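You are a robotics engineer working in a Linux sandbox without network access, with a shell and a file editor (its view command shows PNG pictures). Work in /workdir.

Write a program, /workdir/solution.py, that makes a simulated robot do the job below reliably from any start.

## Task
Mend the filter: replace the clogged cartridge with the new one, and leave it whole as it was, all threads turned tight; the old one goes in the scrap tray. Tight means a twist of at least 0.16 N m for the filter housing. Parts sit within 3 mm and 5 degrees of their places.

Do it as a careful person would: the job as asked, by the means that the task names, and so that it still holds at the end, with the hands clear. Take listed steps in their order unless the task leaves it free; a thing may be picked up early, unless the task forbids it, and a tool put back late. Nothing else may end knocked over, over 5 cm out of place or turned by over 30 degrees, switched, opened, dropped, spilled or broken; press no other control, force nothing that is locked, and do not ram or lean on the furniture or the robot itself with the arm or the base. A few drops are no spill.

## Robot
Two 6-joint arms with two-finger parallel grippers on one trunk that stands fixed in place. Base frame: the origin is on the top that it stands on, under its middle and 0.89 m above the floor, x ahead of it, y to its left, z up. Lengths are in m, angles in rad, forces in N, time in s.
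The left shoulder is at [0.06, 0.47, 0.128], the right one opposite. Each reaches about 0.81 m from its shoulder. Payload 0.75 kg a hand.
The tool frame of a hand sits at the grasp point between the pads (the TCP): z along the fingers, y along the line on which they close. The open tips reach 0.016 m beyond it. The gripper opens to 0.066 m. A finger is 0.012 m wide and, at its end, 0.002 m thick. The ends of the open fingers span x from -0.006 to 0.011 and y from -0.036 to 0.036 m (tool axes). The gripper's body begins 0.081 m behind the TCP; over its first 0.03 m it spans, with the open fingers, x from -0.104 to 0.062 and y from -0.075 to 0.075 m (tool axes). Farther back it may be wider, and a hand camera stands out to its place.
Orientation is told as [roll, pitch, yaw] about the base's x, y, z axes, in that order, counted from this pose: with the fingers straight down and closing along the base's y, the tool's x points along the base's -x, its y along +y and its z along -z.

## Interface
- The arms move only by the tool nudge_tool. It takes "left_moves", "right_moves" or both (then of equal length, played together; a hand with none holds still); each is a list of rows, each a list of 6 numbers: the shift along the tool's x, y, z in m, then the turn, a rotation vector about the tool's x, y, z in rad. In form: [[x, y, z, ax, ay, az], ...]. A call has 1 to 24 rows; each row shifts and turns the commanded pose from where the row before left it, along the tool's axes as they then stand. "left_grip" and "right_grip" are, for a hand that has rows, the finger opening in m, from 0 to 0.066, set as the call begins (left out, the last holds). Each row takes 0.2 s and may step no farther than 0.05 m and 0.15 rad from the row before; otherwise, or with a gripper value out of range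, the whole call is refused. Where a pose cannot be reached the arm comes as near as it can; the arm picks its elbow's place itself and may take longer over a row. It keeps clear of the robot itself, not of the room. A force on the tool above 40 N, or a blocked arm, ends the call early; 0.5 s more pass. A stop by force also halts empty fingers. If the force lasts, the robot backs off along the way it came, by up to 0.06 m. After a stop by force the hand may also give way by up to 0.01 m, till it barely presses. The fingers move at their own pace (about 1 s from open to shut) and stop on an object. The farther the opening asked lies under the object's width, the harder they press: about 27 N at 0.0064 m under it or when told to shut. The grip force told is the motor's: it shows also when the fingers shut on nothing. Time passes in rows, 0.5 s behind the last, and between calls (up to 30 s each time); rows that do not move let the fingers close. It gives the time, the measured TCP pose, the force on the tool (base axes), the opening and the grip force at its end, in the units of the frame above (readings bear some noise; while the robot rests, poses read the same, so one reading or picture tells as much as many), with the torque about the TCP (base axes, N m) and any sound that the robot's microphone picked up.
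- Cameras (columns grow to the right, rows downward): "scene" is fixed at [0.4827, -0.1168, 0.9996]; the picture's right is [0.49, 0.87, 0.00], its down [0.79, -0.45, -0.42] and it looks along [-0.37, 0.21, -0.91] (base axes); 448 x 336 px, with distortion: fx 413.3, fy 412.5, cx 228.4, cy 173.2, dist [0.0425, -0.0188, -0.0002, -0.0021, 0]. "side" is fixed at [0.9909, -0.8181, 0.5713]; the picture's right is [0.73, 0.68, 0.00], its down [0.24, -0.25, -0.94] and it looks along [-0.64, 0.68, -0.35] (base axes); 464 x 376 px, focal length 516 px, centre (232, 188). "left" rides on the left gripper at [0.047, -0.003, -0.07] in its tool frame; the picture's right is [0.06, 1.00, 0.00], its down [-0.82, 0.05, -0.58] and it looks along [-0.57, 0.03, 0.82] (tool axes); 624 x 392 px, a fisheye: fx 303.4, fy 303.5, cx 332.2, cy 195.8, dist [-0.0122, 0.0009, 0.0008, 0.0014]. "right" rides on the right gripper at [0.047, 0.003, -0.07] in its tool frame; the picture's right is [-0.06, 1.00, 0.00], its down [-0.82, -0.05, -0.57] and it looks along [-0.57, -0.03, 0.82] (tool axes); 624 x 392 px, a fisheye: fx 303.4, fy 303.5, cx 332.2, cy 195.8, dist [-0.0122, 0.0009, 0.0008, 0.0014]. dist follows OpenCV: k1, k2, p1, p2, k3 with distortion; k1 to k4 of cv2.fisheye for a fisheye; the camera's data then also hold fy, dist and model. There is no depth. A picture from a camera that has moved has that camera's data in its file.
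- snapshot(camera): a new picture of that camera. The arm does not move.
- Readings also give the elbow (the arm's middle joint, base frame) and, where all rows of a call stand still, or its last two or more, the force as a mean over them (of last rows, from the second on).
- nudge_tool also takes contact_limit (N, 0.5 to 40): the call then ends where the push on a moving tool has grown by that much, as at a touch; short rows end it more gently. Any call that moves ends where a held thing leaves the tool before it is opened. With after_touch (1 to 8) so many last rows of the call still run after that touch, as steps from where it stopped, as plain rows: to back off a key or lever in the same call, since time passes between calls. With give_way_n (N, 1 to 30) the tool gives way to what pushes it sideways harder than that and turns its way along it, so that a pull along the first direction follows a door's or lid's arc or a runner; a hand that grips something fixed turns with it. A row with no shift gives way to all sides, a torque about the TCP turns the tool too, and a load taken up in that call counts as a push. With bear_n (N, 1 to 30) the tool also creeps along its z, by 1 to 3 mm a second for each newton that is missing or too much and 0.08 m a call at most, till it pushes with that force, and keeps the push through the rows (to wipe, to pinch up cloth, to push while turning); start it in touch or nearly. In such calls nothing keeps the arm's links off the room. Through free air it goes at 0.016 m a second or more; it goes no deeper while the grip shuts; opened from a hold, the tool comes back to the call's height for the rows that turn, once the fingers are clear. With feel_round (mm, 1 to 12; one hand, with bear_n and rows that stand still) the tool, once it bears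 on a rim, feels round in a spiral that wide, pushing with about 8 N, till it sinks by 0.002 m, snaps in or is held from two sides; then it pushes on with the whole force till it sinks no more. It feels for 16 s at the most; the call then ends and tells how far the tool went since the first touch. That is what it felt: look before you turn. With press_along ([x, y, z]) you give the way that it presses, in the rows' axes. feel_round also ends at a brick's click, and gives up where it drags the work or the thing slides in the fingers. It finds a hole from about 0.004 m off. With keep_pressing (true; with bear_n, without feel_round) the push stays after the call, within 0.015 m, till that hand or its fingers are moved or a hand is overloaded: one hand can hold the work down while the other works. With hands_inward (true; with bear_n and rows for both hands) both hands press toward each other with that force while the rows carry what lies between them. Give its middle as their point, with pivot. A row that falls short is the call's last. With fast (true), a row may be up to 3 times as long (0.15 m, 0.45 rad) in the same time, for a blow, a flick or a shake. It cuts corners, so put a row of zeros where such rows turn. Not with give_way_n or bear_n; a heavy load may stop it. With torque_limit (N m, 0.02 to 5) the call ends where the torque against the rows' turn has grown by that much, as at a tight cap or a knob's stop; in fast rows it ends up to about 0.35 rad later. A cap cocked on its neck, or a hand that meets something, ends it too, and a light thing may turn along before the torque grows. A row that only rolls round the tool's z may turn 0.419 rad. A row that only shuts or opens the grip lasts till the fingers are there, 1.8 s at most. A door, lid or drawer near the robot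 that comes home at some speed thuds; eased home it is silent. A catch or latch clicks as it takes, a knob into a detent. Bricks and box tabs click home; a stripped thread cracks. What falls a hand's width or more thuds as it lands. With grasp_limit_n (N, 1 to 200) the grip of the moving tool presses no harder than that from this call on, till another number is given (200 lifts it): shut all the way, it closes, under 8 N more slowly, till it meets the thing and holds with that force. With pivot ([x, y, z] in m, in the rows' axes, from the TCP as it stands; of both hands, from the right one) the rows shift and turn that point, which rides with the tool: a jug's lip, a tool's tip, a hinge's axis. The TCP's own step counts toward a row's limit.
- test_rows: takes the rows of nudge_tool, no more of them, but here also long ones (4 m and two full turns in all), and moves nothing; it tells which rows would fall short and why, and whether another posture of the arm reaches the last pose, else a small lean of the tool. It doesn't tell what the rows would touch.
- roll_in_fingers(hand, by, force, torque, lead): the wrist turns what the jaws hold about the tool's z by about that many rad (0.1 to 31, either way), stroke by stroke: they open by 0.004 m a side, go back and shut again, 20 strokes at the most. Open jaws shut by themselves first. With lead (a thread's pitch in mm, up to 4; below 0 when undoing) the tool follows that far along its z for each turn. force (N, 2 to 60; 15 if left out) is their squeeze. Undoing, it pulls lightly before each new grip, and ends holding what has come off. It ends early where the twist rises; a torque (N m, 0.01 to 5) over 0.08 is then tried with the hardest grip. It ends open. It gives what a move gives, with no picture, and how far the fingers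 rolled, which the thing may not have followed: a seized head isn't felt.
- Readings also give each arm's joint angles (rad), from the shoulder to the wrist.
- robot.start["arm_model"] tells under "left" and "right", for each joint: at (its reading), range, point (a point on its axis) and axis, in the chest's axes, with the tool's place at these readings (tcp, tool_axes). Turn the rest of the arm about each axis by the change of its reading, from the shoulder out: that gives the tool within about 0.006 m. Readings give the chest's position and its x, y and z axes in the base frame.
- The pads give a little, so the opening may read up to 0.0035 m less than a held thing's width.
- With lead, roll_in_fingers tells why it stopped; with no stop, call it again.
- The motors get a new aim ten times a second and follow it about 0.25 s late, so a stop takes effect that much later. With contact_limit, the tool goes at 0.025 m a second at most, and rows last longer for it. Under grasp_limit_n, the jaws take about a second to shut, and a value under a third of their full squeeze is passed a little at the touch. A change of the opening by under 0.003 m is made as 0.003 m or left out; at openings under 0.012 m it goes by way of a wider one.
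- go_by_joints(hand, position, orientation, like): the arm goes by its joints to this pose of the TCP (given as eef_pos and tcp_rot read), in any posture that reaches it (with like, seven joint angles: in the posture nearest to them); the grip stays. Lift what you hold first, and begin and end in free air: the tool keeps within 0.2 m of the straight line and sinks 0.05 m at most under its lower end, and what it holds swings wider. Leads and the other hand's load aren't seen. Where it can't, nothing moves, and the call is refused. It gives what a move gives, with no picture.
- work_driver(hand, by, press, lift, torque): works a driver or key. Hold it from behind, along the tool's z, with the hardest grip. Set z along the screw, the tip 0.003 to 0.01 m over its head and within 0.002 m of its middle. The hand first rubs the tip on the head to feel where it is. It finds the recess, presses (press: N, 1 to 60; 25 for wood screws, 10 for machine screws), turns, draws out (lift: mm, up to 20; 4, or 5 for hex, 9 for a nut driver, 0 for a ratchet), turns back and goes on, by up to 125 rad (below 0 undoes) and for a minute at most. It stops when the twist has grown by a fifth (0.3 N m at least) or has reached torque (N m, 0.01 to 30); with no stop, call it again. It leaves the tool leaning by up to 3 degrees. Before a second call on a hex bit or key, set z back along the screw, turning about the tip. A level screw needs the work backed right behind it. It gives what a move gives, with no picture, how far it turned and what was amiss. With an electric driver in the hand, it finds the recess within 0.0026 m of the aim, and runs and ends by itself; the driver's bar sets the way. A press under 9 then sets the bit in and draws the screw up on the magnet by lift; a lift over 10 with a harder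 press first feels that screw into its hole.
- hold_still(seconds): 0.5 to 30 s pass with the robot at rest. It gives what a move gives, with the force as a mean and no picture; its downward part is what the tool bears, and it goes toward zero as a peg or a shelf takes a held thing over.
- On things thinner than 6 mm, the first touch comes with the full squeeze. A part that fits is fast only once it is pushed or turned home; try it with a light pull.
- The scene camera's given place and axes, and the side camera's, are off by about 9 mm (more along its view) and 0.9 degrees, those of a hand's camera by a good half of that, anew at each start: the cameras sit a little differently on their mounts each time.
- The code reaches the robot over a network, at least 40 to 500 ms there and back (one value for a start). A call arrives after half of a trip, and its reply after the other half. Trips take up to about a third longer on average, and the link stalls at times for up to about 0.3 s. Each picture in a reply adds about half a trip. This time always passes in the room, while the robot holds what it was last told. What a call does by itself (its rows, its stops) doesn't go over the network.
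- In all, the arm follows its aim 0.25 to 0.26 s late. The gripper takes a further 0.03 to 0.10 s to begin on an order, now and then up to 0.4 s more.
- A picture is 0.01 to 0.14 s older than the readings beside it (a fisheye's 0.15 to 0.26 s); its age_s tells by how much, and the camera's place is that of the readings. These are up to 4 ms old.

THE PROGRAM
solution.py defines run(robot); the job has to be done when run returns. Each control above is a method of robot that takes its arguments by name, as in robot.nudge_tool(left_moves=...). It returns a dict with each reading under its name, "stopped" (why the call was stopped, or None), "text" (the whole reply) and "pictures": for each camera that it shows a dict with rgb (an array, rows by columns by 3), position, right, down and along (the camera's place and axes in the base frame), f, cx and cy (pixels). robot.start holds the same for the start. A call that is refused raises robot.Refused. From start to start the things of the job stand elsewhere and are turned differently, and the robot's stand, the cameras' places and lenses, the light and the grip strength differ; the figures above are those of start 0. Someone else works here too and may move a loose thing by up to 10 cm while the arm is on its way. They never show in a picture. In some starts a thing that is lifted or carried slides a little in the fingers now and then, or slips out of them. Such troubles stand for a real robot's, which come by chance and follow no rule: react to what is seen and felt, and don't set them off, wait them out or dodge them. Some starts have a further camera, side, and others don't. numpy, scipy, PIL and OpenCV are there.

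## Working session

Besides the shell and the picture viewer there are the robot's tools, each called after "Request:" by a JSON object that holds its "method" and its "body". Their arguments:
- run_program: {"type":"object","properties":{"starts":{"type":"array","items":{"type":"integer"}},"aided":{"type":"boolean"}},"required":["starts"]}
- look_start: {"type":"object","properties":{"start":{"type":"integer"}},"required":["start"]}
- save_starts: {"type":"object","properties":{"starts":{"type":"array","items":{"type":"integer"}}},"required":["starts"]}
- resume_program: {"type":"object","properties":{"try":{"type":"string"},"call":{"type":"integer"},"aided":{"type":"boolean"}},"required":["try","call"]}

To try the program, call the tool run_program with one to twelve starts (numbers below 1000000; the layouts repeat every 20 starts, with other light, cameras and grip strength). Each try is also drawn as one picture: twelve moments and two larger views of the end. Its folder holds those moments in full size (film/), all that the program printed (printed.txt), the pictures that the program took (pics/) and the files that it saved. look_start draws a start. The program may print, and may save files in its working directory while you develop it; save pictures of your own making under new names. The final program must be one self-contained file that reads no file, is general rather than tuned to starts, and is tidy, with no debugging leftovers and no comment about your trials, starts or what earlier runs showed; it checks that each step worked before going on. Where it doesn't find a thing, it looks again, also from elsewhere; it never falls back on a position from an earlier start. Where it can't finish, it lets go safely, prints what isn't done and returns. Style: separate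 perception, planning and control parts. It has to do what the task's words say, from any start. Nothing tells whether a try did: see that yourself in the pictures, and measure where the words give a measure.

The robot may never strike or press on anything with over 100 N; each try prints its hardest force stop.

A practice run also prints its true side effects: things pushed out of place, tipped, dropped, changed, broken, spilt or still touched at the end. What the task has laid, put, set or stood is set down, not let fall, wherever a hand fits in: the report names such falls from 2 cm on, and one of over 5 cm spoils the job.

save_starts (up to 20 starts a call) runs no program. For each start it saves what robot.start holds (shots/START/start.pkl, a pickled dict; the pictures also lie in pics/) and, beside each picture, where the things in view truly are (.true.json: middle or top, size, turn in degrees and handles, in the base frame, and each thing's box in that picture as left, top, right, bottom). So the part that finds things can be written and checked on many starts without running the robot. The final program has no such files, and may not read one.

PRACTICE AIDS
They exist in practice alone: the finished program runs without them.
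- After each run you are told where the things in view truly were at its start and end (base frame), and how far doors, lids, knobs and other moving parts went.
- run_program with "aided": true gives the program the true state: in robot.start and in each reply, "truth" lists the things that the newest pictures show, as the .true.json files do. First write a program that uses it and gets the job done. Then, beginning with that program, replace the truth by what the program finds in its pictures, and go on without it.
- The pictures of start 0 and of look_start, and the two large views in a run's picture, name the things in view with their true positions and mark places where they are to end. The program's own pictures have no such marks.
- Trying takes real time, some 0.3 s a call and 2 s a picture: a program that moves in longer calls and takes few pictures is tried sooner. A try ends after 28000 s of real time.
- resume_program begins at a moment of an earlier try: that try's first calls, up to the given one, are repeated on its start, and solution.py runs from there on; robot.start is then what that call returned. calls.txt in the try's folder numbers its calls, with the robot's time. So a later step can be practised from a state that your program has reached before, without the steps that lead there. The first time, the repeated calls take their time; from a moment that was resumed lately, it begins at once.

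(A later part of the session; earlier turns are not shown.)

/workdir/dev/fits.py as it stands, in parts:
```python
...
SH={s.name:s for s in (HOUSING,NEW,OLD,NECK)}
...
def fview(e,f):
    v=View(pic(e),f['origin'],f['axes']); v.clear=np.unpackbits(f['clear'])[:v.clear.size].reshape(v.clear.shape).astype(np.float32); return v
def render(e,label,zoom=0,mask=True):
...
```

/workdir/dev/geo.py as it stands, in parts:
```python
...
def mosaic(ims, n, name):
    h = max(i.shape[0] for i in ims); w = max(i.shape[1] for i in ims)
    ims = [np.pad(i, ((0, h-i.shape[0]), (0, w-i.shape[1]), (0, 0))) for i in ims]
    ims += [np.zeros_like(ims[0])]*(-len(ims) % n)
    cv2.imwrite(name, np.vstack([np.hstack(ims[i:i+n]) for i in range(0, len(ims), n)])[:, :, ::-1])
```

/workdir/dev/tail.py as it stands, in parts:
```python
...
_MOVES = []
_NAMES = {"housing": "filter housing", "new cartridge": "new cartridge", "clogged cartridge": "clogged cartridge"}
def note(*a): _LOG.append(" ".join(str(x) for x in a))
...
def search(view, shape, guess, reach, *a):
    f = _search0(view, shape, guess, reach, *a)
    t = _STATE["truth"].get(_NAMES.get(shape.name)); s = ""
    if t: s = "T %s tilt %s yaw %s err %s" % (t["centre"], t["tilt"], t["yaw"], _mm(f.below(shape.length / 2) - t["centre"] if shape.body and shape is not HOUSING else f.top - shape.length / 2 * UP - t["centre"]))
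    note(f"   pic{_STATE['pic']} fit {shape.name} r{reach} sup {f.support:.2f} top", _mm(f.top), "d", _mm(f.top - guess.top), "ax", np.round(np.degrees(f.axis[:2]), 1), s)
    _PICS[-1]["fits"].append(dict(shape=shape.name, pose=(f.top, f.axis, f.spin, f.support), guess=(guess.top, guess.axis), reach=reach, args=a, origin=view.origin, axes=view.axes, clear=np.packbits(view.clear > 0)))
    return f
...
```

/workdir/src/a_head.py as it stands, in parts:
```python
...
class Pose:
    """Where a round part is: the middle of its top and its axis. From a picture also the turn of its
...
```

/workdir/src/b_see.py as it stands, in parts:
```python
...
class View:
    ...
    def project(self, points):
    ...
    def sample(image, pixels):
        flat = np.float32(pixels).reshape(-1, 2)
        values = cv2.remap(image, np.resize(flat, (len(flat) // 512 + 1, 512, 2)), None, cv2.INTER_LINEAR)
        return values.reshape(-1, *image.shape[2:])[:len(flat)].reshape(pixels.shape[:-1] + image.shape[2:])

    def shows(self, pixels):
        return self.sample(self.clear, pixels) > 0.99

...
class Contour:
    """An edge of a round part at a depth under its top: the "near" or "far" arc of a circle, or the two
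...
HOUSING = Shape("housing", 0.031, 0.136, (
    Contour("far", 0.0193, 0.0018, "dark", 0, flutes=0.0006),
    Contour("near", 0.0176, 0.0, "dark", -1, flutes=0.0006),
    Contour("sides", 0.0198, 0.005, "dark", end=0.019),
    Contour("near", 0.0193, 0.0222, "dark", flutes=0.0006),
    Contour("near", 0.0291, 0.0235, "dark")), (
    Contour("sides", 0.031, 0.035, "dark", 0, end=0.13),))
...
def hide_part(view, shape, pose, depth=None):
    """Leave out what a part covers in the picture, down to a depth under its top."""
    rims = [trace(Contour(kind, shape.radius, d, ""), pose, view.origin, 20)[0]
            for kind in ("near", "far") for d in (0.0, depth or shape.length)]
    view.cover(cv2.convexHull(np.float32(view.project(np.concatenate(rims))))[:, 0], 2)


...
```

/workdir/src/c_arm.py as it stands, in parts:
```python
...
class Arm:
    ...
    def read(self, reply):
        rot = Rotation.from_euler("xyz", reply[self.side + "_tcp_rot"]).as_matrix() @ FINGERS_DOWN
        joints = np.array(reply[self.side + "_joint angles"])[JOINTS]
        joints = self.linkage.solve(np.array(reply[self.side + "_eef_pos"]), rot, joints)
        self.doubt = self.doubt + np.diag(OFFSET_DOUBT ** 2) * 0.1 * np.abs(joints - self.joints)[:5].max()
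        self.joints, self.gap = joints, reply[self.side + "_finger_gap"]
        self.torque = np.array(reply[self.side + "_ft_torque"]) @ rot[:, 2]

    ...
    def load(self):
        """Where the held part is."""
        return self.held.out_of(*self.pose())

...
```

```bash
cd /workdir; for s in 0; do echo == $s; sed -n '/===== screw_on/,$p' runs/017_start$s/trace.txt | cut -c1-330; done; ls runs/017_start0; cat runs/017_start0/*.txt | grep -v '^#' | grep -v '^ ' | head -40
```

```text
== 0
===== screw_on call 215
#216 t434 r reach_for/straddle/go n19   p [227.1, -50.0, 212.9] gap 65.8 Fz -4.8 Tz 0.11  
   pic48 fit housing r0.025 sup 0.73 top [215.9, -38.6, 170.9] d [-2.3, -1.9, -4.2] ax [-0.3  1. ] T [0.212, -0.037, 0.102] tilt 0 yaw -145.0 err [3.9, -1.6, 0.9]
#218 t437 r straddle/centre/go n8   p [216.3, -37.7, 171.6] gap 65.8 Fz 3.7 Tz -0.12  
   pic49 fit housing r0.015 sup 0.72 top [216.0, -38.4, 171.2] d [0.1, 0.2, 0.4] ax [-0.2  0.9] T [0.212, -0.037, 0.102] tilt 0 yaw -145.0 err [4.0, -1.4, 1.2]
#220 t440 r straddle/centre/trim n4   p [215.5, -39.7, 169.8] gap 65.8 Fz 0.4 Tz -0.05  
#221 t441 r straddle/centre/trim n4   p [216.6, -38.7, 168.1] gap 65.8 Fz 1.0 Tz -0.08  
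   pic50 fit housing r0.015 sup 0.69 top [216.1, -38.4, 171.1] d [0.0, -0.0, -0.1] ax [-0.2  0.9] T [0.212, -0.037, 0.102] tilt 0 yaw -145.0 err [4.1, -1.4, 1.1]
#223 t444 r stroke/centre/go n5   p [216.1, -38.2, 170.4] gap 65.8 Fz -4.9 Tz -0.15  
#224 t445 r stroke/take/grip n1 0  p [215.6, -38.0, 170.6] gap 39.0 Fz 0.4 Tz -0.06  
#225 t450 r screw_on/stroke/roll n17  {'torque_limit': 0.3} p [218.0, -39.8, 170.2] foot [215.8, -40.7, 34.9] Fz 0.5 Tz -0.16  
#226 t451 r screw_on/stroke/grip n1 0.06  p [218.6, -38.4, 170.3] gap 60.0 Fz -1.9 Tz -0.14  
#227 t453 r screw_on/stroke/roll n8   p [218.9, -38.7, 171.1] gap 60.0 Fz -3.1 Tz 0.11  
   pic51 fit housing r0.015 sup 0.65 top [216.0, -38.4, 170.4] d [-0.0, 0.0, -0.8] ax [-0.1  0.9] T [0.212, -0.037, 0.101] tilt 0 yaw 95.0 err [4.0, -1.4, 1.4]
#229 t456 r stroke/centre/go n5   p [216.4, -37.3, 171.4] gap 60.0 Fz 2.9 Tz 0.09  
#230 t457 r stroke/centre/trim n4   p [215.8, -38.0, 170.1] gap 60.0 Fz 1.7 Tz 0.12  
#231 t459 r stroke/take/grip n1 0  p [215.9, -39.3, 170.1] gap 39.0 Fz 0.4 Tz 0.10  
#232 t463 r screw_on/stroke/roll n17  {'torque_limit': 0.3} p [216.6, -39.6, 169.3] foot [215.2, -40.6, 33.6] Fz -0.1 Tz -0.17  
#233 t464 r screw_on/stroke/grip n1 0.06  p [216.1, -39.5, 169.4] gap 60.0 Fz 0.2 Tz -0.10  
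#234 t467 r screw_on/stroke/roll n8   p [215.0, -39.7, 169.8] gap 60.0 Fz -0.2 Tz 0.13  
   pic52 fit housing r0.015 sup 0.68 top [216.3, -38.3, 169.0] d [0.2, 0.1, -1.3] ax [-0.4  0.9] T [0.212, -0.037, 0.1] tilt 0 yaw -26.0 err [4.3, -1.3, 1.0]
#236 t469 r stroke/centre/trim n4   p [216.4, -39.0, 170.1] gap 60.0 Fz 0.8 Tz 0.06  
#237 t471 r stroke/take/grip n1 0  p [215.7, -39.0, 169.9] gap 38.7 Fz 0.3 Tz 0.13  
#238 t476 r screw_on/stroke/roll n17  {'torque_limit': 0.3} p [217.1, -39.9, 169.2] foot [217.7, -40.6, 32.1] Fz 0.1 Tz -0.18  
#239 t477 r screw_on/stroke/grip n1 0.06  p [216.9, -40.3, 169.3] gap 59.7 Fz -3.1 Tz -0.06  
#240 t479 r screw_on/stroke/roll n8   p [216.3, -40.1, 170.0] gap 59.7 Fz -2.8 Tz 0.13  
   pic53 fit housing r0.015 sup 0.69 top [216.1, -38.3, 168.3] d [-0.1, -0.0, -0.8] ax [-0.2  0.9] T [0.212, -0.037, 0.099] tilt 0 yaw -146.0 err [4.1, -1.3, 1.3]
#242 t482 r stroke/centre/go n5   p [215.8, -39.1, 165.7] gap 59.7 Fz 1.0 Tz 0.10  
#243 t484 r stroke/centre/go n5   p [215.3, -39.8, 166.7] gap 59.7 Fz -4.3 Tz -0.15  
#244 t485 r stroke/centre/trim n4   p [216.0, -37.6, 168.3] gap 59.7 Fz -1.8 Tz -0.12  
#245 t487 r stroke/take/grip n1 0  p [215.2, -38.3, 168.8] gap 39.3 Fz -2.2 Tz -0.06  
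#246 t491 r screw_on/stroke/roll n17  {'torque_limit': 0.3} p [218.0, -39.7, 167.8] foot [214.9, -40.0, 31.8] Fz -1.6 Tz -0.17  
#247 t493 r screw_on/stroke/grip n1 0.06  p [217.3, -37.9, 169.4] gap 60.0 Fz -5.2 Tz -0.08  
#248 t495 r screw_on/stroke/roll n8   p [217.4, -36.2, 170.6] gap 60.0 Fz 0.1 Tz 0.11  
   pic54 fit housing r0.015 sup 0.65 top [216.5, -38.3, 167.2] d [0.4, 0.0, -1.0] ax [-0.2  0.9] T [0.212, -0.037, 0.098] tilt 0 yaw 94.0 err [4.5, -1.3, 1.2]
#250 t498 r stroke/centre/go n5   p [216.9, -39.9, 169.4] gap 60.0 Fz -0.3 Tz 0.11  
#251 t499 r stroke/centre/go n5   p [218.4, -38.4, 167.1] gap 60.0 Fz 1.0 Tz 0.01  
#252 t501 r stroke/centre/trim n4   p [217.2, -38.5, 164.6] gap 60.0 Fz 0.5 Tz -0.11  
#253 t502 r stroke/take/grip n1 0  p [215.8, -38.8, 164.8] gap 39.3 Fz 0.2 Tz -0.10  
#254 t507 r screw_on/stroke/roll n17  {'torque_limit': 0.3} p [217.3, -39.6, 163.9] foot [213.9, -40.6, 30.5] Fz 0.9 Tz -0.17  
#255 t508 r screw_on/stroke/grip n1 0.06  p [218.3, -38.6, 163.8] gap 60.0 Fz 1.9 Tz -0.10  
#256 t510 r screw_on/stroke/roll n8   p [218.3, -39.4, 163.7] gap 60.0 Fz 0.1 Tz 0.12  
   pic55 fit housing r0.015 sup 0.65 top [216.3, -38.6, 166.2] d [-0.2, -0.3, -1.0] ax [-0.3  0.8] T [0.212, -0.037, 0.097] tilt 0 yaw -28.0 err [4.3, -1.6, 1.2]
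#258 t513 r stroke/centre/go n5   p [216.5, -38.6, 163.8] gap 60.0 Fz -2.4 Tz 0.11  
#259 t514 r stroke/take/grip n1 0  p [215.9, -39.1, 164.9] gap 38.7 Fz 0.9 Tz 0.11  
#260 t519 r screw_on/stroke/roll n17  {'torque_limit': 0.3} p [217.0, -39.7, 164.3] foot [215.7, -40.1, 30.7] Fz 1.4 Tz -0.16  
#261 t520 r screw_on/stroke/grip n1 0.06  p [216.2, -39.2, 165.3] gap 59.7 Fz -1.5 Tz -0.13  
#262 t523 r screw_on/stroke/roll n8   p [214.9, -38.5, 165.8] gap 59.7 Fz -2.5 Tz 0.12  
   pic56 fit housing r0.015 sup 0.66 top [216.3, -38.3, 165.1] d [0.0, 0.2, -1.1] ax [-0.3  0.8] T [0.212, -0.037, 0.096] tilt 0 yaw -148.0 err [4.3, -1.3, 1.1]
#264 t525 r stroke/centre/trim n4   p [216.8, -38.7, 166.0] gap 59.7 Fz -2.0 Tz 0.08  
#265 t527 r stroke/take/grip n1 0  p [215.5, -39.0, 166.2] gap 39.3 Fz 0.2 Tz 0.10  
#266 t532 r screw_on/stroke/roll n17  {'torque_limit': 0.3} p [216.9, -39.5, 165.5] foot [217.1, -39.9, 28.7] Fz -1.6 Tz -0.15  
#267 t533 r screw_on/stroke/grip n1 0.06  p [216.8, -39.4, 165.7] gap 60.2 Fz -3.5 Tz -0.02  
#268 t536 r screw_on/stroke/roll n8   p [217.0, -39.9, 166.2] gap 60.2 Fz -3.9 Tz 0.10  
   pic57 fit housing r0.015 sup 0.68 top [216.1, -38.2, 164.4] d [-0.2, 0.1, -0.7] ax [-0.1  0.9] T [0.212, -0.037, 0.095] tilt 0 yaw 93.0 err [4.1, -1.2, 1.4]
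#270 t538 r stroke/centre/go n5   p [216.3, -37.5, 163.3] gap 60.2 Fz 2.6 Tz 0.10  
#271 t540 r stroke/take/grip n1 0  p [214.7, -37.3, 162.3] gap 39.0 Fz 1.0 Tz 0.12  
#272 t545 r screw_on/stroke/roll n17  {'torque_limit': 0.3} p [218.8, -39.6, 161.6] foot [216.1, -40.2, 26.7] Fz 1.0 Tz -0.15  
#273 t546 r screw_on/stroke/grip n1 0.06  p [218.1, -39.4, 161.5] gap 60.0 Fz 0.0 Tz 0.04  
#274 t548 r screw_on/stroke/roll n8   p [218.3, -39.5, 161.4] gap 60.0 Fz 0.8 Tz 0.11  
   pic58 fit housing r0.015 sup 0.65 top [216.2, -38.4, 163.3] d [0.2, -0.2, -1.1] ax [-0.3  0.9] T [0.212, -0.037, 0.094] tilt 0 yaw -29.0 err [4.2, -1.4, 1.3]
#276 t551 r stroke/centre/go n5   p [215.0, -39.6, 166.0] gap 60.0 Fz -1.0 Tz -0.06  
#277 t553 r stroke/centre/go n5   p [217.5, -37.9, 165.6] gap 60.0 Fz -3.2 Tz -0.08  
#278 t555 r stroke/centre/go n5   p [217.6, -36.8, 165.7] gap 60.0 Fz 2.3 Tz -0.12  
#279 t556 r stroke/centre/trim n4   p [215.8, -39.1, 165.3] gap 60.0 Fz 0.9 Tz -0.10  
#280 t558 r stroke/take/grip n1 0  p [215.8, -39.1, 164.8] gap 38.7 Fz -0.4 Tz -0.11  
#281 t562 r screw_on/stroke/roll n17  {'torque_limit': 0.3} p [217.0, -39.8, 164.1] foot [214.5, -39.8, 26.1] Fz -0.6 Tz -0.33  
#282 t563 r screw_on/stroke/grip n1 0.06  p [213.8, -39.3, 164.3] gap 59.7 Fz -0.1 Tz -0.11  
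#283 t566 r screw_on/stroke/roll n8   p [213.0, -39.0, 164.6] gap 59.7 Fz -2.3 Tz 0.07  
   pic59 fit housing r0.015 sup 0.70 top [216.3, -38.0, 162.2] d [0.1, 0.3, -1.1] ax [-0.2  0.9] T [0.212, -0.037, 0.093] tilt 0 yaw -148.0 err [4.3, -1.0, 1.2]
#285 t568 r stroke/centre/go n5   p [216.3, -37.1, 161.2] gap 59.7 Fz 2.7 Tz 0.13  
#286 t569 r stroke/take/grip n1 0  p [215.1, -37.9, 160.7] gap 39.3 Fz 3.6 Tz 0.21  
#287 t571 r screw_on/stroke/roll n17  {'torque_limit': 0.3} p [215.4, -37.8, 160.6] foot [216.4, -41.3, 25.6] Fz 2.0 Tz 0.43 STOP stopped in row 3 (right hand): the torque grew by the amount asked; the commanded pose is now the measured one 
#288 t572 r screw_on/stroke/grip n1 0.06  p [215.1, -37.6, 160.5] gap 59.7 Fz -0.7 Tz 0.04  
#289 t574 r screw_on/stroke/roll n3   p [215.2, -38.1, 160.9] gap 59.7 Fz -3.4 Tz 0.11  
   pic60 fit housing r0.015 sup 0.68 top [216.1, -38.2, 162.0] d [-0.2, -0.2, -0.2] ax [-0.3  0.9] T [0.212, -0.037, 0.093] tilt 0 yaw -158.0 err [4.1, -1.2, 1.0]
#291 t575 r screw_on/release/grip n1 0.066  p [215.0, -38.0, 161.1] gap 65.8 Fz -1.6 Tz 0.10  
#292 t578 r screw_on/release/go n8   p [215.2, -40.6, 200.3] gap 65.8 Fz -5.0 Tz -0.11  
#293 t580 r rest/travel/go n7   p [215.0, -40.8, 249.1] gap 65.8 Fz -6.7 Tz -0.06  
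#295 t590 r rest/travel/go n40   p [304.7, -421.4, 327.8] gap 65.8 Fz -4.3 Tz -0.15  
calls.txt
film
film.png
moves.pkl
pics
pics.pkl
printed.txt
solution.py
trace.txt
1 4.1 s nudge_tool
2 8.5 s nudge_tool
3 8.9 s snapshot
4 15.1 s nudge_tool
5 18.3 s nudge_tool
6 18.6 s snapshot
7 22.4 s nudge_tool
8 22.7 s snapshot
9 27.3 s nudge_tool
10 27.7 s snapshot
11 31.5 s nudge_tool
12 31.8 s snapshot
13 36.4 s nudge_tool
14 36.8 s snapshot
15 39.4 s nudge_tool
16 39.6 s snapshot
17 42.6 s nudge_tool
18 42.9 s snapshot
19 49.1 s nudge_tool
20 50.2 s nudge_tool
21 50.5 s snapshot
22 53.6 s nudge_tool
23 53.9 s snapshot
24 56.9 s nudge_tool
25 58.6 s nudge_tool
26 58.9 s snapshot
27 61.2 s nudge_tool
28 63.0 s nudge_tool
29 64.9 s nudge_tool
30 67.7 s nudge_tool
31 69.2 s nudge_tool
32 71.6 s nudge_tool
33 71.9 s snapshot
34 74.4 s nudge_tool
35 76.1 s nudge_tool
36 77.7 s nudge_tool
37 79.3 s nudge_tool
38 80.7 s nudge_tool
39 83.5 s nudge_tool
40 84.7 s nudge_tool
```

```bash
cd /workdir; python3 dev/fits.py 017_start8 43 44 47 017_start1 47 48 46; head -30 runs/017_start0/trace.txt | cut -c1-250; sed -n '/===== screw_on/,$p' runs/017_start19/trace.txt | grep -E 'roll|pic|take' | cut -c1-250 | tail -22
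```

```text
===== survey call 0
#1 t4 l rest/travel/go n17   p [298.4, 422.5, 329.1] gap 66.0 Fz -3.5 Tz -0.11  
#2 t8 r rest/travel/go n18   p [298.8, -422.8, 328.9] gap 66.0 Fz -4.7 Tz 0.16  
===== unscrew call 3
#5 t18 r seat_camera/travel/go n36   p [196.2, -74.8, 248.5] gap 66.0 Fz -5.7 Tz 0.11  
   seat right 0.55 [-0.6, -0.2, -5.9]
#7 t22 r seat_camera/travel/go n14   p [200.5, -74.9, 249.6] gap 66.0 Fz 1.4 Tz -0.12  
#9 t27 r seat_camera/travel/go n18   p [174.0, -151.2, 251.5] gap 66.0 Fz 3.7 Tz 0.13  
   seat right 0.65 [-0.5, 0.1, -6.0]
#11 t32 r seat_camera/travel/go n14   p [174.0, -153.4, 246.2] gap 66.0 Fz -2.2 Tz -0.12  
#13 t36 r seat_camera/travel/go n18   p [199.6, -75.4, 250.0] gap 66.0 Fz -4.7 Tz -0.09  
#15 t39 r seat_camera/travel/go n8   p [175.8, -151.2, 250.6] gap 66.0 Fz 3.8 Tz 0.13  
#17 t43 r spot/travel/go n10   p [203.0, -71.2, 250.1] gap 66.0 Fz -6.3 Tz 0.12  
   pic7 fit housing r0.04 sup 0.87 top [205.6, -33.1, 164.0] d [-9.4, 5.9, 3.0] ax [ 2.4 -0.6] T [0.212, -0.037, 0.093] tilt 0 yaw 99.0 err [-6.4, 3.9, 3.0]
      offs [0, 2, 2, -37, -7, 0] doubt 0.9 4.9
#20 t50 r spot/travel/go n25   p [181.1, -34.2, 250.5] gap 66.0 Fz -6.2 Tz -0.12  
   pic8 fit housing r0.04 sup 0.60 top [217.4, -34.8, 161.8] d [0.9, -0.5, 0.8] ax [ 0.6 -1.3] T [0.212, -0.037, 0.093] tilt 0 yaw 99.0 err [5.4, 2.2, 0.8]
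      offs [0, 5, 3, -36, -12, 11] doubt 0.9 1.5
#22 t54 r reach_for/straddle/go n7   p [202.6, -36.3, 195.7] gap 66.0 Fz 3.3 Tz 0.11  
   pic9 fit housing r0.025 sup 0.66 top [216.9, -36.0, 159.7] d [-0.1, -2.1, -1.3] ax [ 0.7 -2.6] T [0.212, -0.037, 0.093] tilt 0 yaw 99.0 err [4.9, 1.0, -1.3]
      offs [-1, 7, 1, -45, 16, 23] doubt 0.5 1.5
#24 t57 r straddle/centre/go n7   p [218.0, -41.8, 160.5] gap 66.0 Fz 1.4 Tz 0.09  
#25 t59 r straddle/centre/trim n4   p [217.2, -42.8, 160.1] gap 66.0 Fz 1.9 Tz 0.06  
   seat right 0.75 [-0.7, 0.1, -5.7]
   pic10 fit housing r0.015 sup 0.60 top [216.1, -42.2, 159.6] d [-0.6, 0.5, -1.4] ax [-0.4  0. ] T [0.212, -0.037, 0.093] tilt 0 yaw 99.0 err [4.1, -5.2, -1.4]
      offs [-1, 6, -1, -40, 16, 19] doubt 0.6 1.2
#27 t61 r stroke/centre/trim n4   p [216.3, -42.4, 161.0] gap 66.0 Fz 1.0 Tz 0.00  
#28 t63 r stroke/centre/trim n4   p [214.8, -40.9, 160.7] gap 66.0 Fz 0.1 Tz 0.09  
#29 t65 r stroke/take/grip n1 0  p [214.0, -41.6, 160.7] gap 38.7 Fz 0.2 Tz 0.06  
#30 t68 r unscrew/stroke/roll n10   p [216.6, -43.0, 161.3] foot [212.5, -40.4, 25.7] Fz 0.2 Tz 0.17  
#218 t384 l screw_on/stroke/roll n8   p [219.6, 62.9, 166.6] gap 60.1 Fz -2.3 Tz 0.13  
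   pic46 fit housing r0.015 sup 0.52 top [220.1, 64.6, 165.2] d [0.1, 0.3, -1.0] ax [-0.8 -0.9] T [0.221, 0.062, 0.097] tilt 0 yaw 151.0 err [-0.9, 2.6, 0.2]
#222 t389 l stroke/take/grip n1 0  p [221.1, 64.5, 162.2] gap 38.7 Fz 1.9 Tz 0.11  
#223 t393 l screw_on/stroke/roll n17  {'torque_limit': 0.3} p [220.3, 64.5, 161.1] foot [217.7, 62.9, 28.0] Fz 1.1 Tz -0.11  
#225 t396 l screw_on/stroke/roll n8   p [220.0, 65.0, 161.1] gap 59.8 Fz -0.8 Tz 0.11  
   pic47 fit housing r0.015 sup 0.52 top [219.8, 64.3, 164.3] d [-0.3, -0.3, -1.0] ax [-0.9 -1.1] T [0.221, 0.062, 0.096] tilt 0 yaw 31.0 err [-1.2, 2.3, 0.3]
#228 t400 l stroke/take/grip n1 0  p [219.9, 64.6, 164.8] gap 38.9 Fz -0.2 Tz 0.08  
#229 t405 l screw_on/stroke/roll n17  {'torque_limit': 0.3} p [220.6, 64.7, 164.2] foot [219.9, 62.6, 27.9] Fz -2.5 Tz -0.11  
#231 t408 l screw_on/stroke/roll n8   p [219.0, 63.5, 165.9] gap 59.8 Fz -3.3 Tz 0.12  
   pic48 fit housing r0.015 sup 0.52 top [219.8, 64.4, 163.3] d [-0.0, 0.1, -1.0] ax [-0.6 -0.8] T [0.221, 0.062, 0.095] tilt 0 yaw -88.0 err [-1.2, 2.4, 0.3]
#234 t412 l stroke/take/grip n1 0  p [219.9, 64.6, 163.8] gap 39.1 Fz 1.8 Tz 0.09  
#235 t416 l screw_on/stroke/roll n17  {'torque_limit': 0.3} p [220.5, 65.0, 162.9] foot [219.6, 63.9, 26.3] Fz 3.9 Tz -0.14  
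#237 t420 l screw_on/stroke/roll n8   p [220.9, 66.1, 162.2] gap 60.1 Fz 0.6 Tz 0.11  
   pic49 fit housing r0.015 sup 0.55 top [220.0, 64.3, 162.3] d [0.2, -0.1, -1.0] ax [-0.4 -0.6] T [0.221, 0.062, 0.094] tilt 0 yaw 153.0 err [-1.0, 2.3, 0.3]
#240 t424 l stroke/take/grip n1 0  p [220.3, 64.6, 161.9] gap 38.9 Fz 3.1 Tz 0.07  
#241 t429 l screw_on/stroke/roll n17  {'torque_limit': 0.3} p [220.6, 64.7, 161.0] foot [220.4, 64.4, 25.3] Fz 2.4 Tz -0.43  
#243 t432 l screw_on/stroke/roll n8   p [219.1, 65.5, 160.9] gap 59.9 Fz 0.2 Tz 0.11  
   pic50 fit housing r0.015 sup 0.56 top [220.1, 64.4, 161.3] d [0.1, 0.0, -1.1] ax [-0.2 -0.5] T [0.221, 0.062, 0.093] tilt 0 yaw 33.0 err [-0.9, 2.4, 0.3]
#246 t436 l stroke/take/grip n1 0  p [219.8, 64.8, 162.2] gap 38.7 Fz 1.3 Tz 0.06  
#247 t437 l screw_on/stroke/roll n17  {'torque_limit': 0.3} p [221.8, 64.9, 162.1] foot [222.2, 64.0, 25.2] Fz 0.1 Tz 0.43 STOP stopped in row 3 (left hand): the torque grew by the amount asked; the commanded pose is now the measured one 
#249 t439 l screw_on/stroke/roll n3   p [221.6, 65.2, 162.3] gap 59.9 Fz 0.3 Tz 0.08  
   pic51 fit housing r0.015 sup 0.51 top [220.0, 64.5, 161.3] d [-0.1, 0.1, 0.0] ax [-0.3 -0.6] T [0.221, 0.062, 0.093] tilt 0 yaw 32.0 err [-1.0, 2.5, 0.3]
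```

View /workdir/v/m.png

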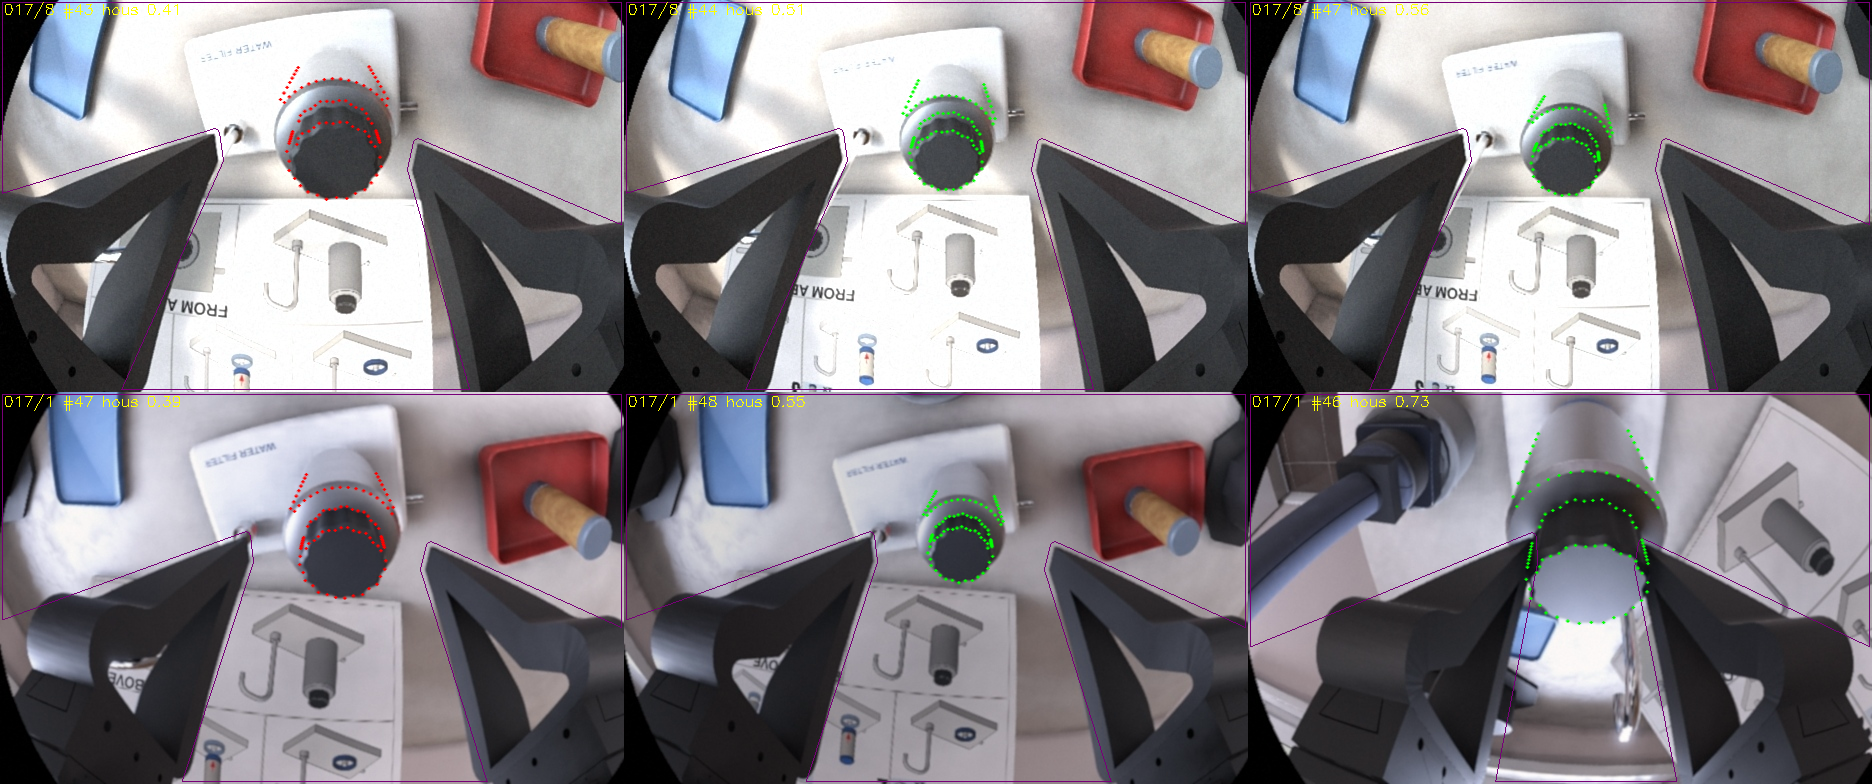

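```bash
cd /workdir; python3 dev/fits.py z2.5 017_start8 43 44 47 45 017_start1 47 48 50 53; cat dev/lib.py dev/refit.py dev/cal.py
```

```text
import sys, glob, pickle, time; sys.path.insert(0,'/workdir/dev')
import numpy as np
np.set_printoptions(precision=4, suppress=True, linewidth=200)
for _f in sorted(glob.glob('/workdir/src/[a-z]_*.py')): exec(compile(open(_f).read(),_f,'exec'))
from geo import mosaic, dots, draw, big
def L(r): return pickle.load(open(sorted(glob.glob('/workdir/runs/%s'%r))[-1]+'/log.pkl','rb'))
def toolpose(e):
    s=e['cam']; return np.array(e['read'][s+'_eef_pos']), Rotation.from_euler('xyz',e['read'][s+'_tcp_rot']).as_matrix()@FINGERS_DOWN
def overlay(view,shape,pose,k=2,size=110,dbg=None,label=""):
    im=big(view.picture,k)
    for c in shape.contours:
        p=view.project(trace(c,pose,view.origin,48)[0])
        if c.kind=='sides': draw(im,p[:24],k,(0,255,0)); draw(im,p[24:],k,(0,255,0))
        else: draw(im,p,k,(0,255,0))
    if dbg is not None: dots(im,dbg[0][~dbg[1]&dbg[2]],k,(255,0,0),1)
    c=view.project(pose.below(min(shape.length,0.06)/2)); x=int(np.clip(c[0]-size,0,view.rgb.shape[1]-2*size)*k); y=int(np.clip(c[1]-size,0,view.rgb.shape[0]-2*size)*k)
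    im=im[y:y+int(2*size*k),x:x+int(2*size*k)].copy(); cv2.putText(im,'%s %.2f'%(label,pose.support),(3,14),0,.5,(255,255,0),1)
    return im
def rays(view,uv):
    p=view.picture; k=p['dist']; x=(uv[...,0]-p['cx'])/p['f']; y=(uv[...,1]-p['cy'])/p['fy']; td=np.hypot(x,y); t=td.copy()
    for _ in range(6): t=td/np.polyval([k[3],k[2],k[1],k[0],1],t*t)
    s=np.sin(t)/np.maximum(td,1e-9)
    return np.stack([x*s,y*s,np.cos(t)],-1)@view.axes
def toolview(pic,p,R):
    v=View(pic); return View(pic,R.T@(v.origin-p),v.axes@R)
"""refit.py RUNGLOB [shape-prefix]: redo all recorded searches with the present code"""
import sys; sys.path.insert(0,'/workdir/dev')
from fits import *
from multiprocessing import Pool
def one(d):
    out=[]
    for i,e in enumerate(pickle.load(open(d+'/pics.pkl','rb'))):
        for f in e['fits']:
            if len(sys.argv)>2 and not f['shape'].startswith(sys.argv[2]): continue
            p=search(fview(e,f),SH[f['shape']],Pose(*f['guess']),f['reach'],*f['args'])
            out.append('%d:%d>%d%s'%(i,f['pose'][3]*100,p.support*100,'' if np.linalg.norm(p.top-f['pose'][0])<.003 else '(%dmm)'%(1000*np.linalg.norm(p.top-f['pose'][0]))))
    return d.split('/')[-1]+' '+' '.join(out)
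if __name__=='__main__':
    with Pool(2) as pool:
        for l in pool.imap(one,sorted(glob.glob('/workdir/runs/'+sys.argv[1]))): print(l)
import sys; sys.path.insert(0,'/workdir/dev')
from fits import *
import lib
def resp(data,c):
    tot=[]
    for v,pose in data:
        pts,out=trace(c,pose,v.origin,48); px=v.project(pts)
        al=pose.axis+0*out if c.kind=='sides' else np.cross(pose.axis,out)
        n=unit((v.project(pts+1e-4*al)-px)[...,::-1]*[1,-1]); n*=np.sign(((v.project(pts+1e-4*out)-px)*n).sum(-1))[:,None]
        off,st=v.edges(c.channel,c.sign,px,n,3); sh=v.shows(px)
        tot.append((np.exp(-off**2/2)*np.clip((st-2)/8,0,1)*sh).sum()/max(sh.sum(),10))
    return np.array(tot)
def tune(data,c,step=.0002):
    best=resp(data,c).mean()
    while True:
        cands=[replace(c,radius=c.radius+a*step,depth=c.depth+b*step*(c.kind!='sides')) for a in(-1,0,1) for b in(-3,-2,-1,0,1,2,3) if (a or b) and (c.kind!='sides' or b==0)]
        sc=[resp(data,x).mean() for x in cands]
        if max(sc)<=best: return c,best
        c,best=cands[int(np.argmax(sc))],max(sc)
```

View /workdir/v/m.png

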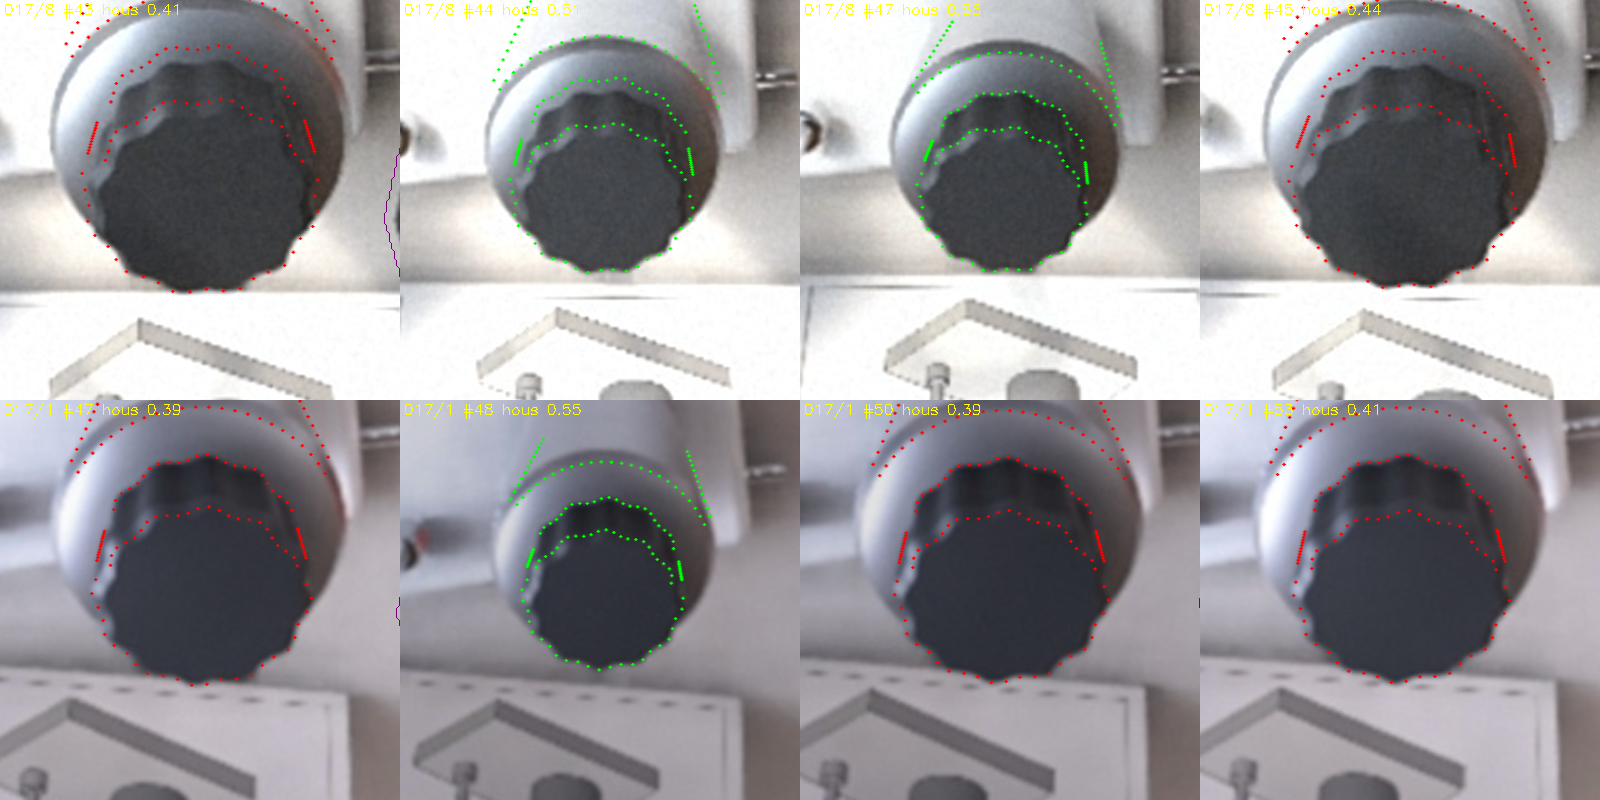

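```bash
cd /workdir; cat > dev/prof.py <<'E'
import sys; sys.path.insert(0,'/workdir/dev')
from fits import *
rows=[]
for d in sorted(glob.glob('/workdir/runs/01[3-7]_*')):
    try: ps=pickle.load(open(d+'/pics.pkl','rb'))
    except Exception: continue
    for e in ps:
        for f in e['fits']:
            if f['shape']!='housing' or f['pose'][3]<0.5: continue
            v=fview(e,f); p=Pose(*f['pose'])
            if np.hypot(*p.axis[:2])>0.04: continue
            s=v.origin-p.top; h=s@p.axis; t=s-h*p.axis; r=np.linalg.norm(t); t/=r
            if r<0.045: continue
            tan=(h+0.025)/(r-0.031)
            dd=np.linspace(-0.03,0.07,500)
            pts=p.top+0.031*t-dd[:,None]*p.axis
            px=v.project(pts); g=v.sample(v.rgb,px)*v.shows(px)[:,None]
            rows.append((tan,g))
rows.sort(key=lambda r:r[0]); print(len(rows))
rows=rows[::max(1,len(rows)//300)]
im=np.uint8(np.clip(np.repeat(np.array([r[1] for r in rows]),3,axis=0),0,255)); im=cv2.resize(im,None,fx=3,fy=1)
for i in range(0,len(rows),15): cv2.putText(im,'%.1f'%rows[i][0],(0,i*3+10),0,.45,(255,255,0),1)
for mm in range(-30,70,10): x=(mm+30)*15; im[:,x]=(0,255,0); cv2.putText(im,str(mm),(x+2,25),0,.5,(0,255,0),1)
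cv2.imwrite('/workdir/v/m.png',im[...,::-1])
E
python3 dev/prof.py
```

```text
198
```

View /workdir/v/m.png

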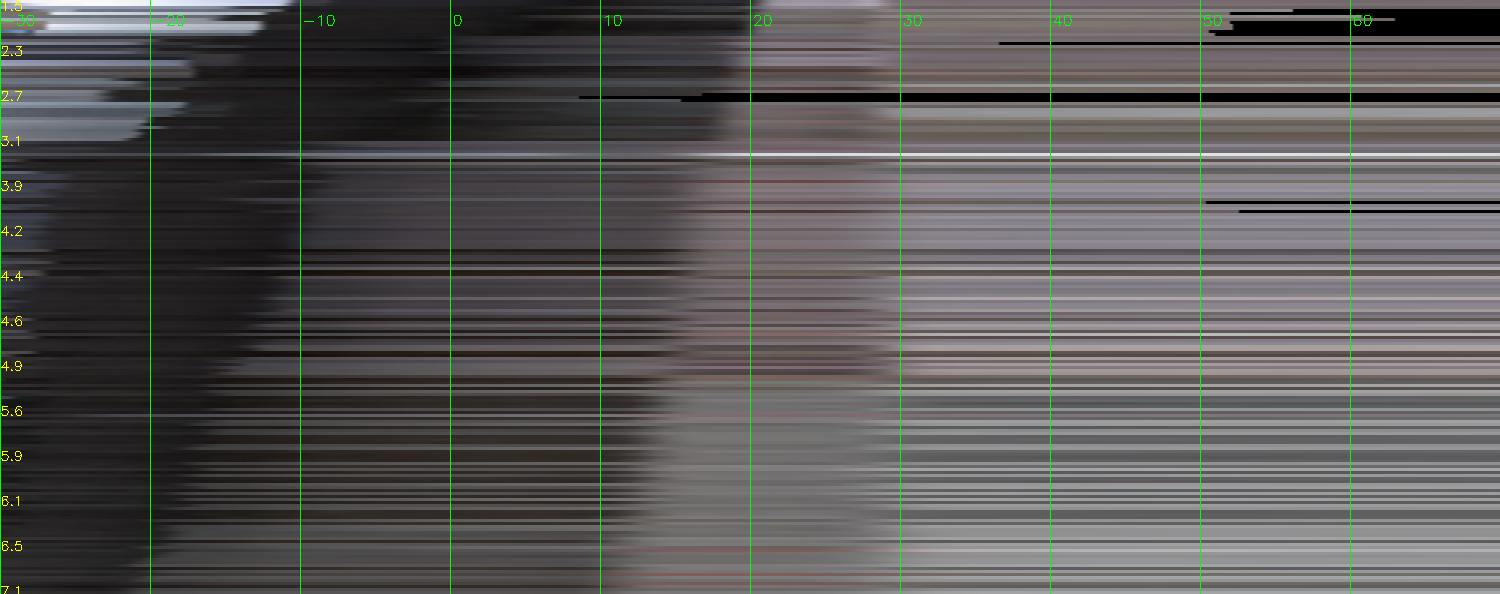

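```bash
cd /workdir; cat > dev/evalfit.py <<'E'
"""true against false fits on recorded pictures"""
import sys; sys.path.insert(0,'/workdir/dev')
from fits import *
from multiprocessing import Pool
import lib
variants={'old':HOUSING}
h=HOUSING.head
variants['A0']=replace(HOUSING,head=h[:4]+(replace(h[4],sign=0),))
variants['A0B0']=replace(HOUSING,head=h[:4]+(replace(h[4],sign=0),Contour('near',0.031,0.0288,'dark',0)))
variants['A0B1']=replace(HOUSING,head=h[:4]+(replace(h[4],sign=0),Contour('near',0.031,0.0288,'dark',1)))
def one(d):
    rng=np.random.default_rng(1); out=[]
    try: ps=pickle.load(open(d+'/pics.pkl','rb'))
    except Exception: return out
    last=None
    for i,e in enumerate(ps):
        for f in e['fits']:
            if f['shape']!='housing': continue
            if last is not None and np.linalg.norm(last-f['origin'])<0.01: continue
            last=f['origin']
            v=fview(e,f); r=dict(id=d.split('/')[-1]+':%d'%i,T=e['truth'].get('filter housing'),old=f['pose'])
            for k,sh in variants.items():
                p=search(v,sh,Pose(*f['guess']),f['reach'],*f['args']); r[k]=p
            hide_part(v,HOUSING,Pose(*f['pose']))
            for k,sh in variants.items():
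                r['false'+k]=search(v,sh,Pose(*f['guess']),0.14,0.04,0.008).support if i%3==0 else None
            out.append(r)
    return out
if __name__=='__main__':
    with Pool(2) as pool: R=sum(pool.map(one,sorted(glob.glob('/workdir/runs/01[4-7]_*'))),[])
    for k in variants:
        s=np.array([r[k].support for r in R]); f=np.array([r['false'+k] for r in R if r['false'+k] is not None])
        print(k,len(s),np.percentile(s,[0,3,10,50]).round(2),'false',np.percentile(f,[50,90,100]).round(2),'tilt',np.degrees(np.percentile([np.hypot(*r[k].axis[:2]) for r in R],[50,90,100])).round(1))
    for r in R:
        if min(r[k].support for k in variants)<0.56: print(r['id'],*['%.2f z%.1f ax%s'%(r[k].support,r[k].top[2]*1000,np.degrees(r[k].axis[:2]).round(0)) for k in variants],r['T'] and r['T']['centre'][2]+.068)
E
time python3 dev/evalfit.py
```

```text
old 112 [0.33 0.41 0.54 0.7 ] false [0.31 0.6  0.84] tilt [0.6 2.6 5.9]
A0 112 [0.56 0.59 0.62 0.75] false [0.31 0.67 0.84] tilt [0.7 3.9 6.1]
A0B0 112 [0.55 0.57 0.61 0.74] false [0.32 0.77 0.92] tilt [0.7 2.5 5. ]
A0B1 112 [0.47 0.56 0.59 0.72] false [0.35 0.77 0.94] tilt [0.7 2.6 5. ]
016_start8:23 0.33 z235.4 ax[-0. -2.] 0.72 z231.4 ax[-1.  2.] 0.75 z231.4 ax[-1.  2.] 0.74 z231.4 ax[-1.  2.] 0.231
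017_start0:20 0.55 z169.4 ax[-0. -0.] 0.59 z169.4 ax[-0. -0.] 0.56 z169.5 ax[ 0. -1.] 0.58 z169.5 ax[ 0. -1.] 0.16999999999999998
017_start1:20 0.61 z176.7 ax[1. 1.] 0.66 z176.7 ax[1. 1.] 0.65 z176.6 ax[1. 1.] 0.56 z176.7 ax[1. 1.] 0.176
017_start1:42 0.54 z137.2 ax[-2.  4.] 0.60 z136.4 ax[-1.  3.] 0.57 z135.5 ax[1. 1.] 0.55 z137.1 ax[-1.  4.] 0.136
017_start1:45 0.56 z284.7 ax[1. 0.] 0.56 z284.5 ax[1. 1.] 0.59 z284.5 ax[1. 1.] 0.47 z284.6 ax[1. 0.] 0.28500000000000003
017_start1:47 0.39 z169.1 ax[-1. -1.] 0.62 z170.4 ax[-5. -3.] 0.57 z168.7 ax[2. 1.] 0.56 z168.8 ax[2. 0.] 0.16999999999999998
017_start1:48 0.54 z169.2 ax[-5. -2.] 0.62 z169.5 ax[-5. -2.] 0.55 z168.4 ax[1. 0.] 0.55 z168.3 ax[1. 0.] 0.16999999999999998
017_start1:50 0.41 z168.7 ax[-1. -1.] 0.64 z169.4 ax[-5. -3.] 0.59 z168.4 ax[2. 1.] 0.56 z168.5 ax[1. 0.] 0.16999999999999998
017_start1:51 0.55 z169.7 ax[-5. -2.] 0.65 z169.7 ax[-5. -2.] 0.58 z168.5 ax[1. 0.] 0.56 z168.3 ax[1. 0.] 0.16999999999999998
017_start1:53 0.41 z168.3 ax[ 0. -0.] 0.58 z169.2 ax[-5. -3.] 0.57 z168.4 ax[2. 0.] 0.56 z168.4 ax[2. 0.] 0.16999999999999998
017_start1:54 0.54 z169.1 ax[-5. -2.] 0.63 z169.2 ax[-5. -2.] 0.61 z170.0 ax[-5. -2.] 0.61 z170.0 ax[-5. -2.] 0.16999999999999998
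017_start19:40 0.50 z170.5 ax[ 0. -0.] 0.66 z170.8 ax[-5. -3.] 0.63 z170.0 ax[2. 1.] 0.63 z170.0 ax[2. 1.] 0.16999999999999998
017_start19:41 0.53 z170.1 ax[-0. -0.] 0.63 z170.0 ax[-1. -1.] 0.66 z170.2 ax[1. 0.] 0.66 z170.2 ax[1. 0.] 0.16999999999999998
017_start8:43 0.40 z176.2 ax[0. 0.] 0.59 z171.0 ax[-6.  0.] 0.62 z169.8 ax[2. 0.] 0.62 z169.8 ax[2. 0.] 0.16999999999999998
017_start8:44 0.51 z178.8 ax[1. 0.] 0.64 z171.4 ax[-5. -2.] 0.66 z172.0 ax[-5. -1.] 0.65 z172.1 ax[-5. -1.] 0.16999999999999998
017_start8:45 0.45 z176.6 ax[0. 0.] 0.68 z170.8 ax[-5. -2.] 0.68 z170.1 ax[1. 1.] 0.68 z170.1 ax[1. 1.] 0.16999999999999998
017_start8:46 0.51 z178.8 ax[ 1. -0.] 0.59 z169.8 ax[0. 1.] 0.65 z170.0 ax[1. 1.] 0.65 z170.0 ax[1. 1.] 0.16999999999999998
017_start8:48 0.47 z176.0 ax[ 1. -1.] 0.61 z170.1 ax[-1.  0.] 0.64 z169.9 ax[1. 1.] 0.64 z169.9 ax[1. 1.] 0.16999999999999998
real	2m21.158s
user	4m4.087s
sys	0m1.641s
```

```bash
cd /workdir; python3 - <<'E'
import re
p='src/b_see.py'; s=open(p).read()
s=s.replace('''    Contour("near", 0.0291, 0.0235, "dark")), (''','''    Contour("near", 0.0291, 0.0235, "dark", 0),
    Contour("near", 0.031, 0.0288, "dark", 0)), (''')
open(p,'w').write(s)
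E
cat > dev/falsefit.py <<'E'
"""false fits: search with the part painted out"""
import sys; sys.path.insert(0,'/workdir/dev')
from fits import *
from multiprocessing import Pool
def one(d):
    out=[]
    try: ps=pickle.load(open(d+'/pics.pkl','rb'))
    except Exception: return out
    last=None
    for i,e in enumerate(ps):
        for f in e['fits']:
            if f['shape']=='neck' or i%2: continue
            if last is not None and np.linalg.norm(last-f['origin'])<0.01: continue
            last=f['origin']; sh=SH[f['shape']]
            v=fview(e,f); hide_part(v,replace(sh,radius=sh.radius+.003),Pose(*f['pose']))
            p=search(v,sh,Pose(*f['guess']),0.14,0.04,0.008)
            e2=dict(e,fits=[dict(f,pose=(p.top,p.axis,p.spin,p.support),clear=np.packbits(v.clear>0))])
            out.append((p.support,sh.name,render(e2,d[-11:]+':%d'%i) if p.support>.4 else None))
    return out
if __name__=='__main__':
    with Pool(2) as pool: R=sum(pool.map(one,sorted(glob.glob('/workdir/runs/'+sys.argv[1]))),[])
    for n in SH:
        s=[r[0] for r in R if r[1]==n]
        if s: print(n,len(s),np.percentile(s,[50,75,90,100]).round(2))
    R.sort(key=lambda r:-r[0]); mosaic([r[2] for r in R[:9] if r[2] is not None],3,'/workdir/v/m.png')
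E
time python3 dev/falsefit.py '01[5-7]_*'
```

```text
housing 68 [0.28 0.4  0.54 0.89]
new cartridge 26 [0.17 0.24 0.34 0.73]
clogged cartridge 17 [0.23 0.34 0.39 0.41]
real	0m52.197s
user	1m24.555s
sys	0m1.288s
```

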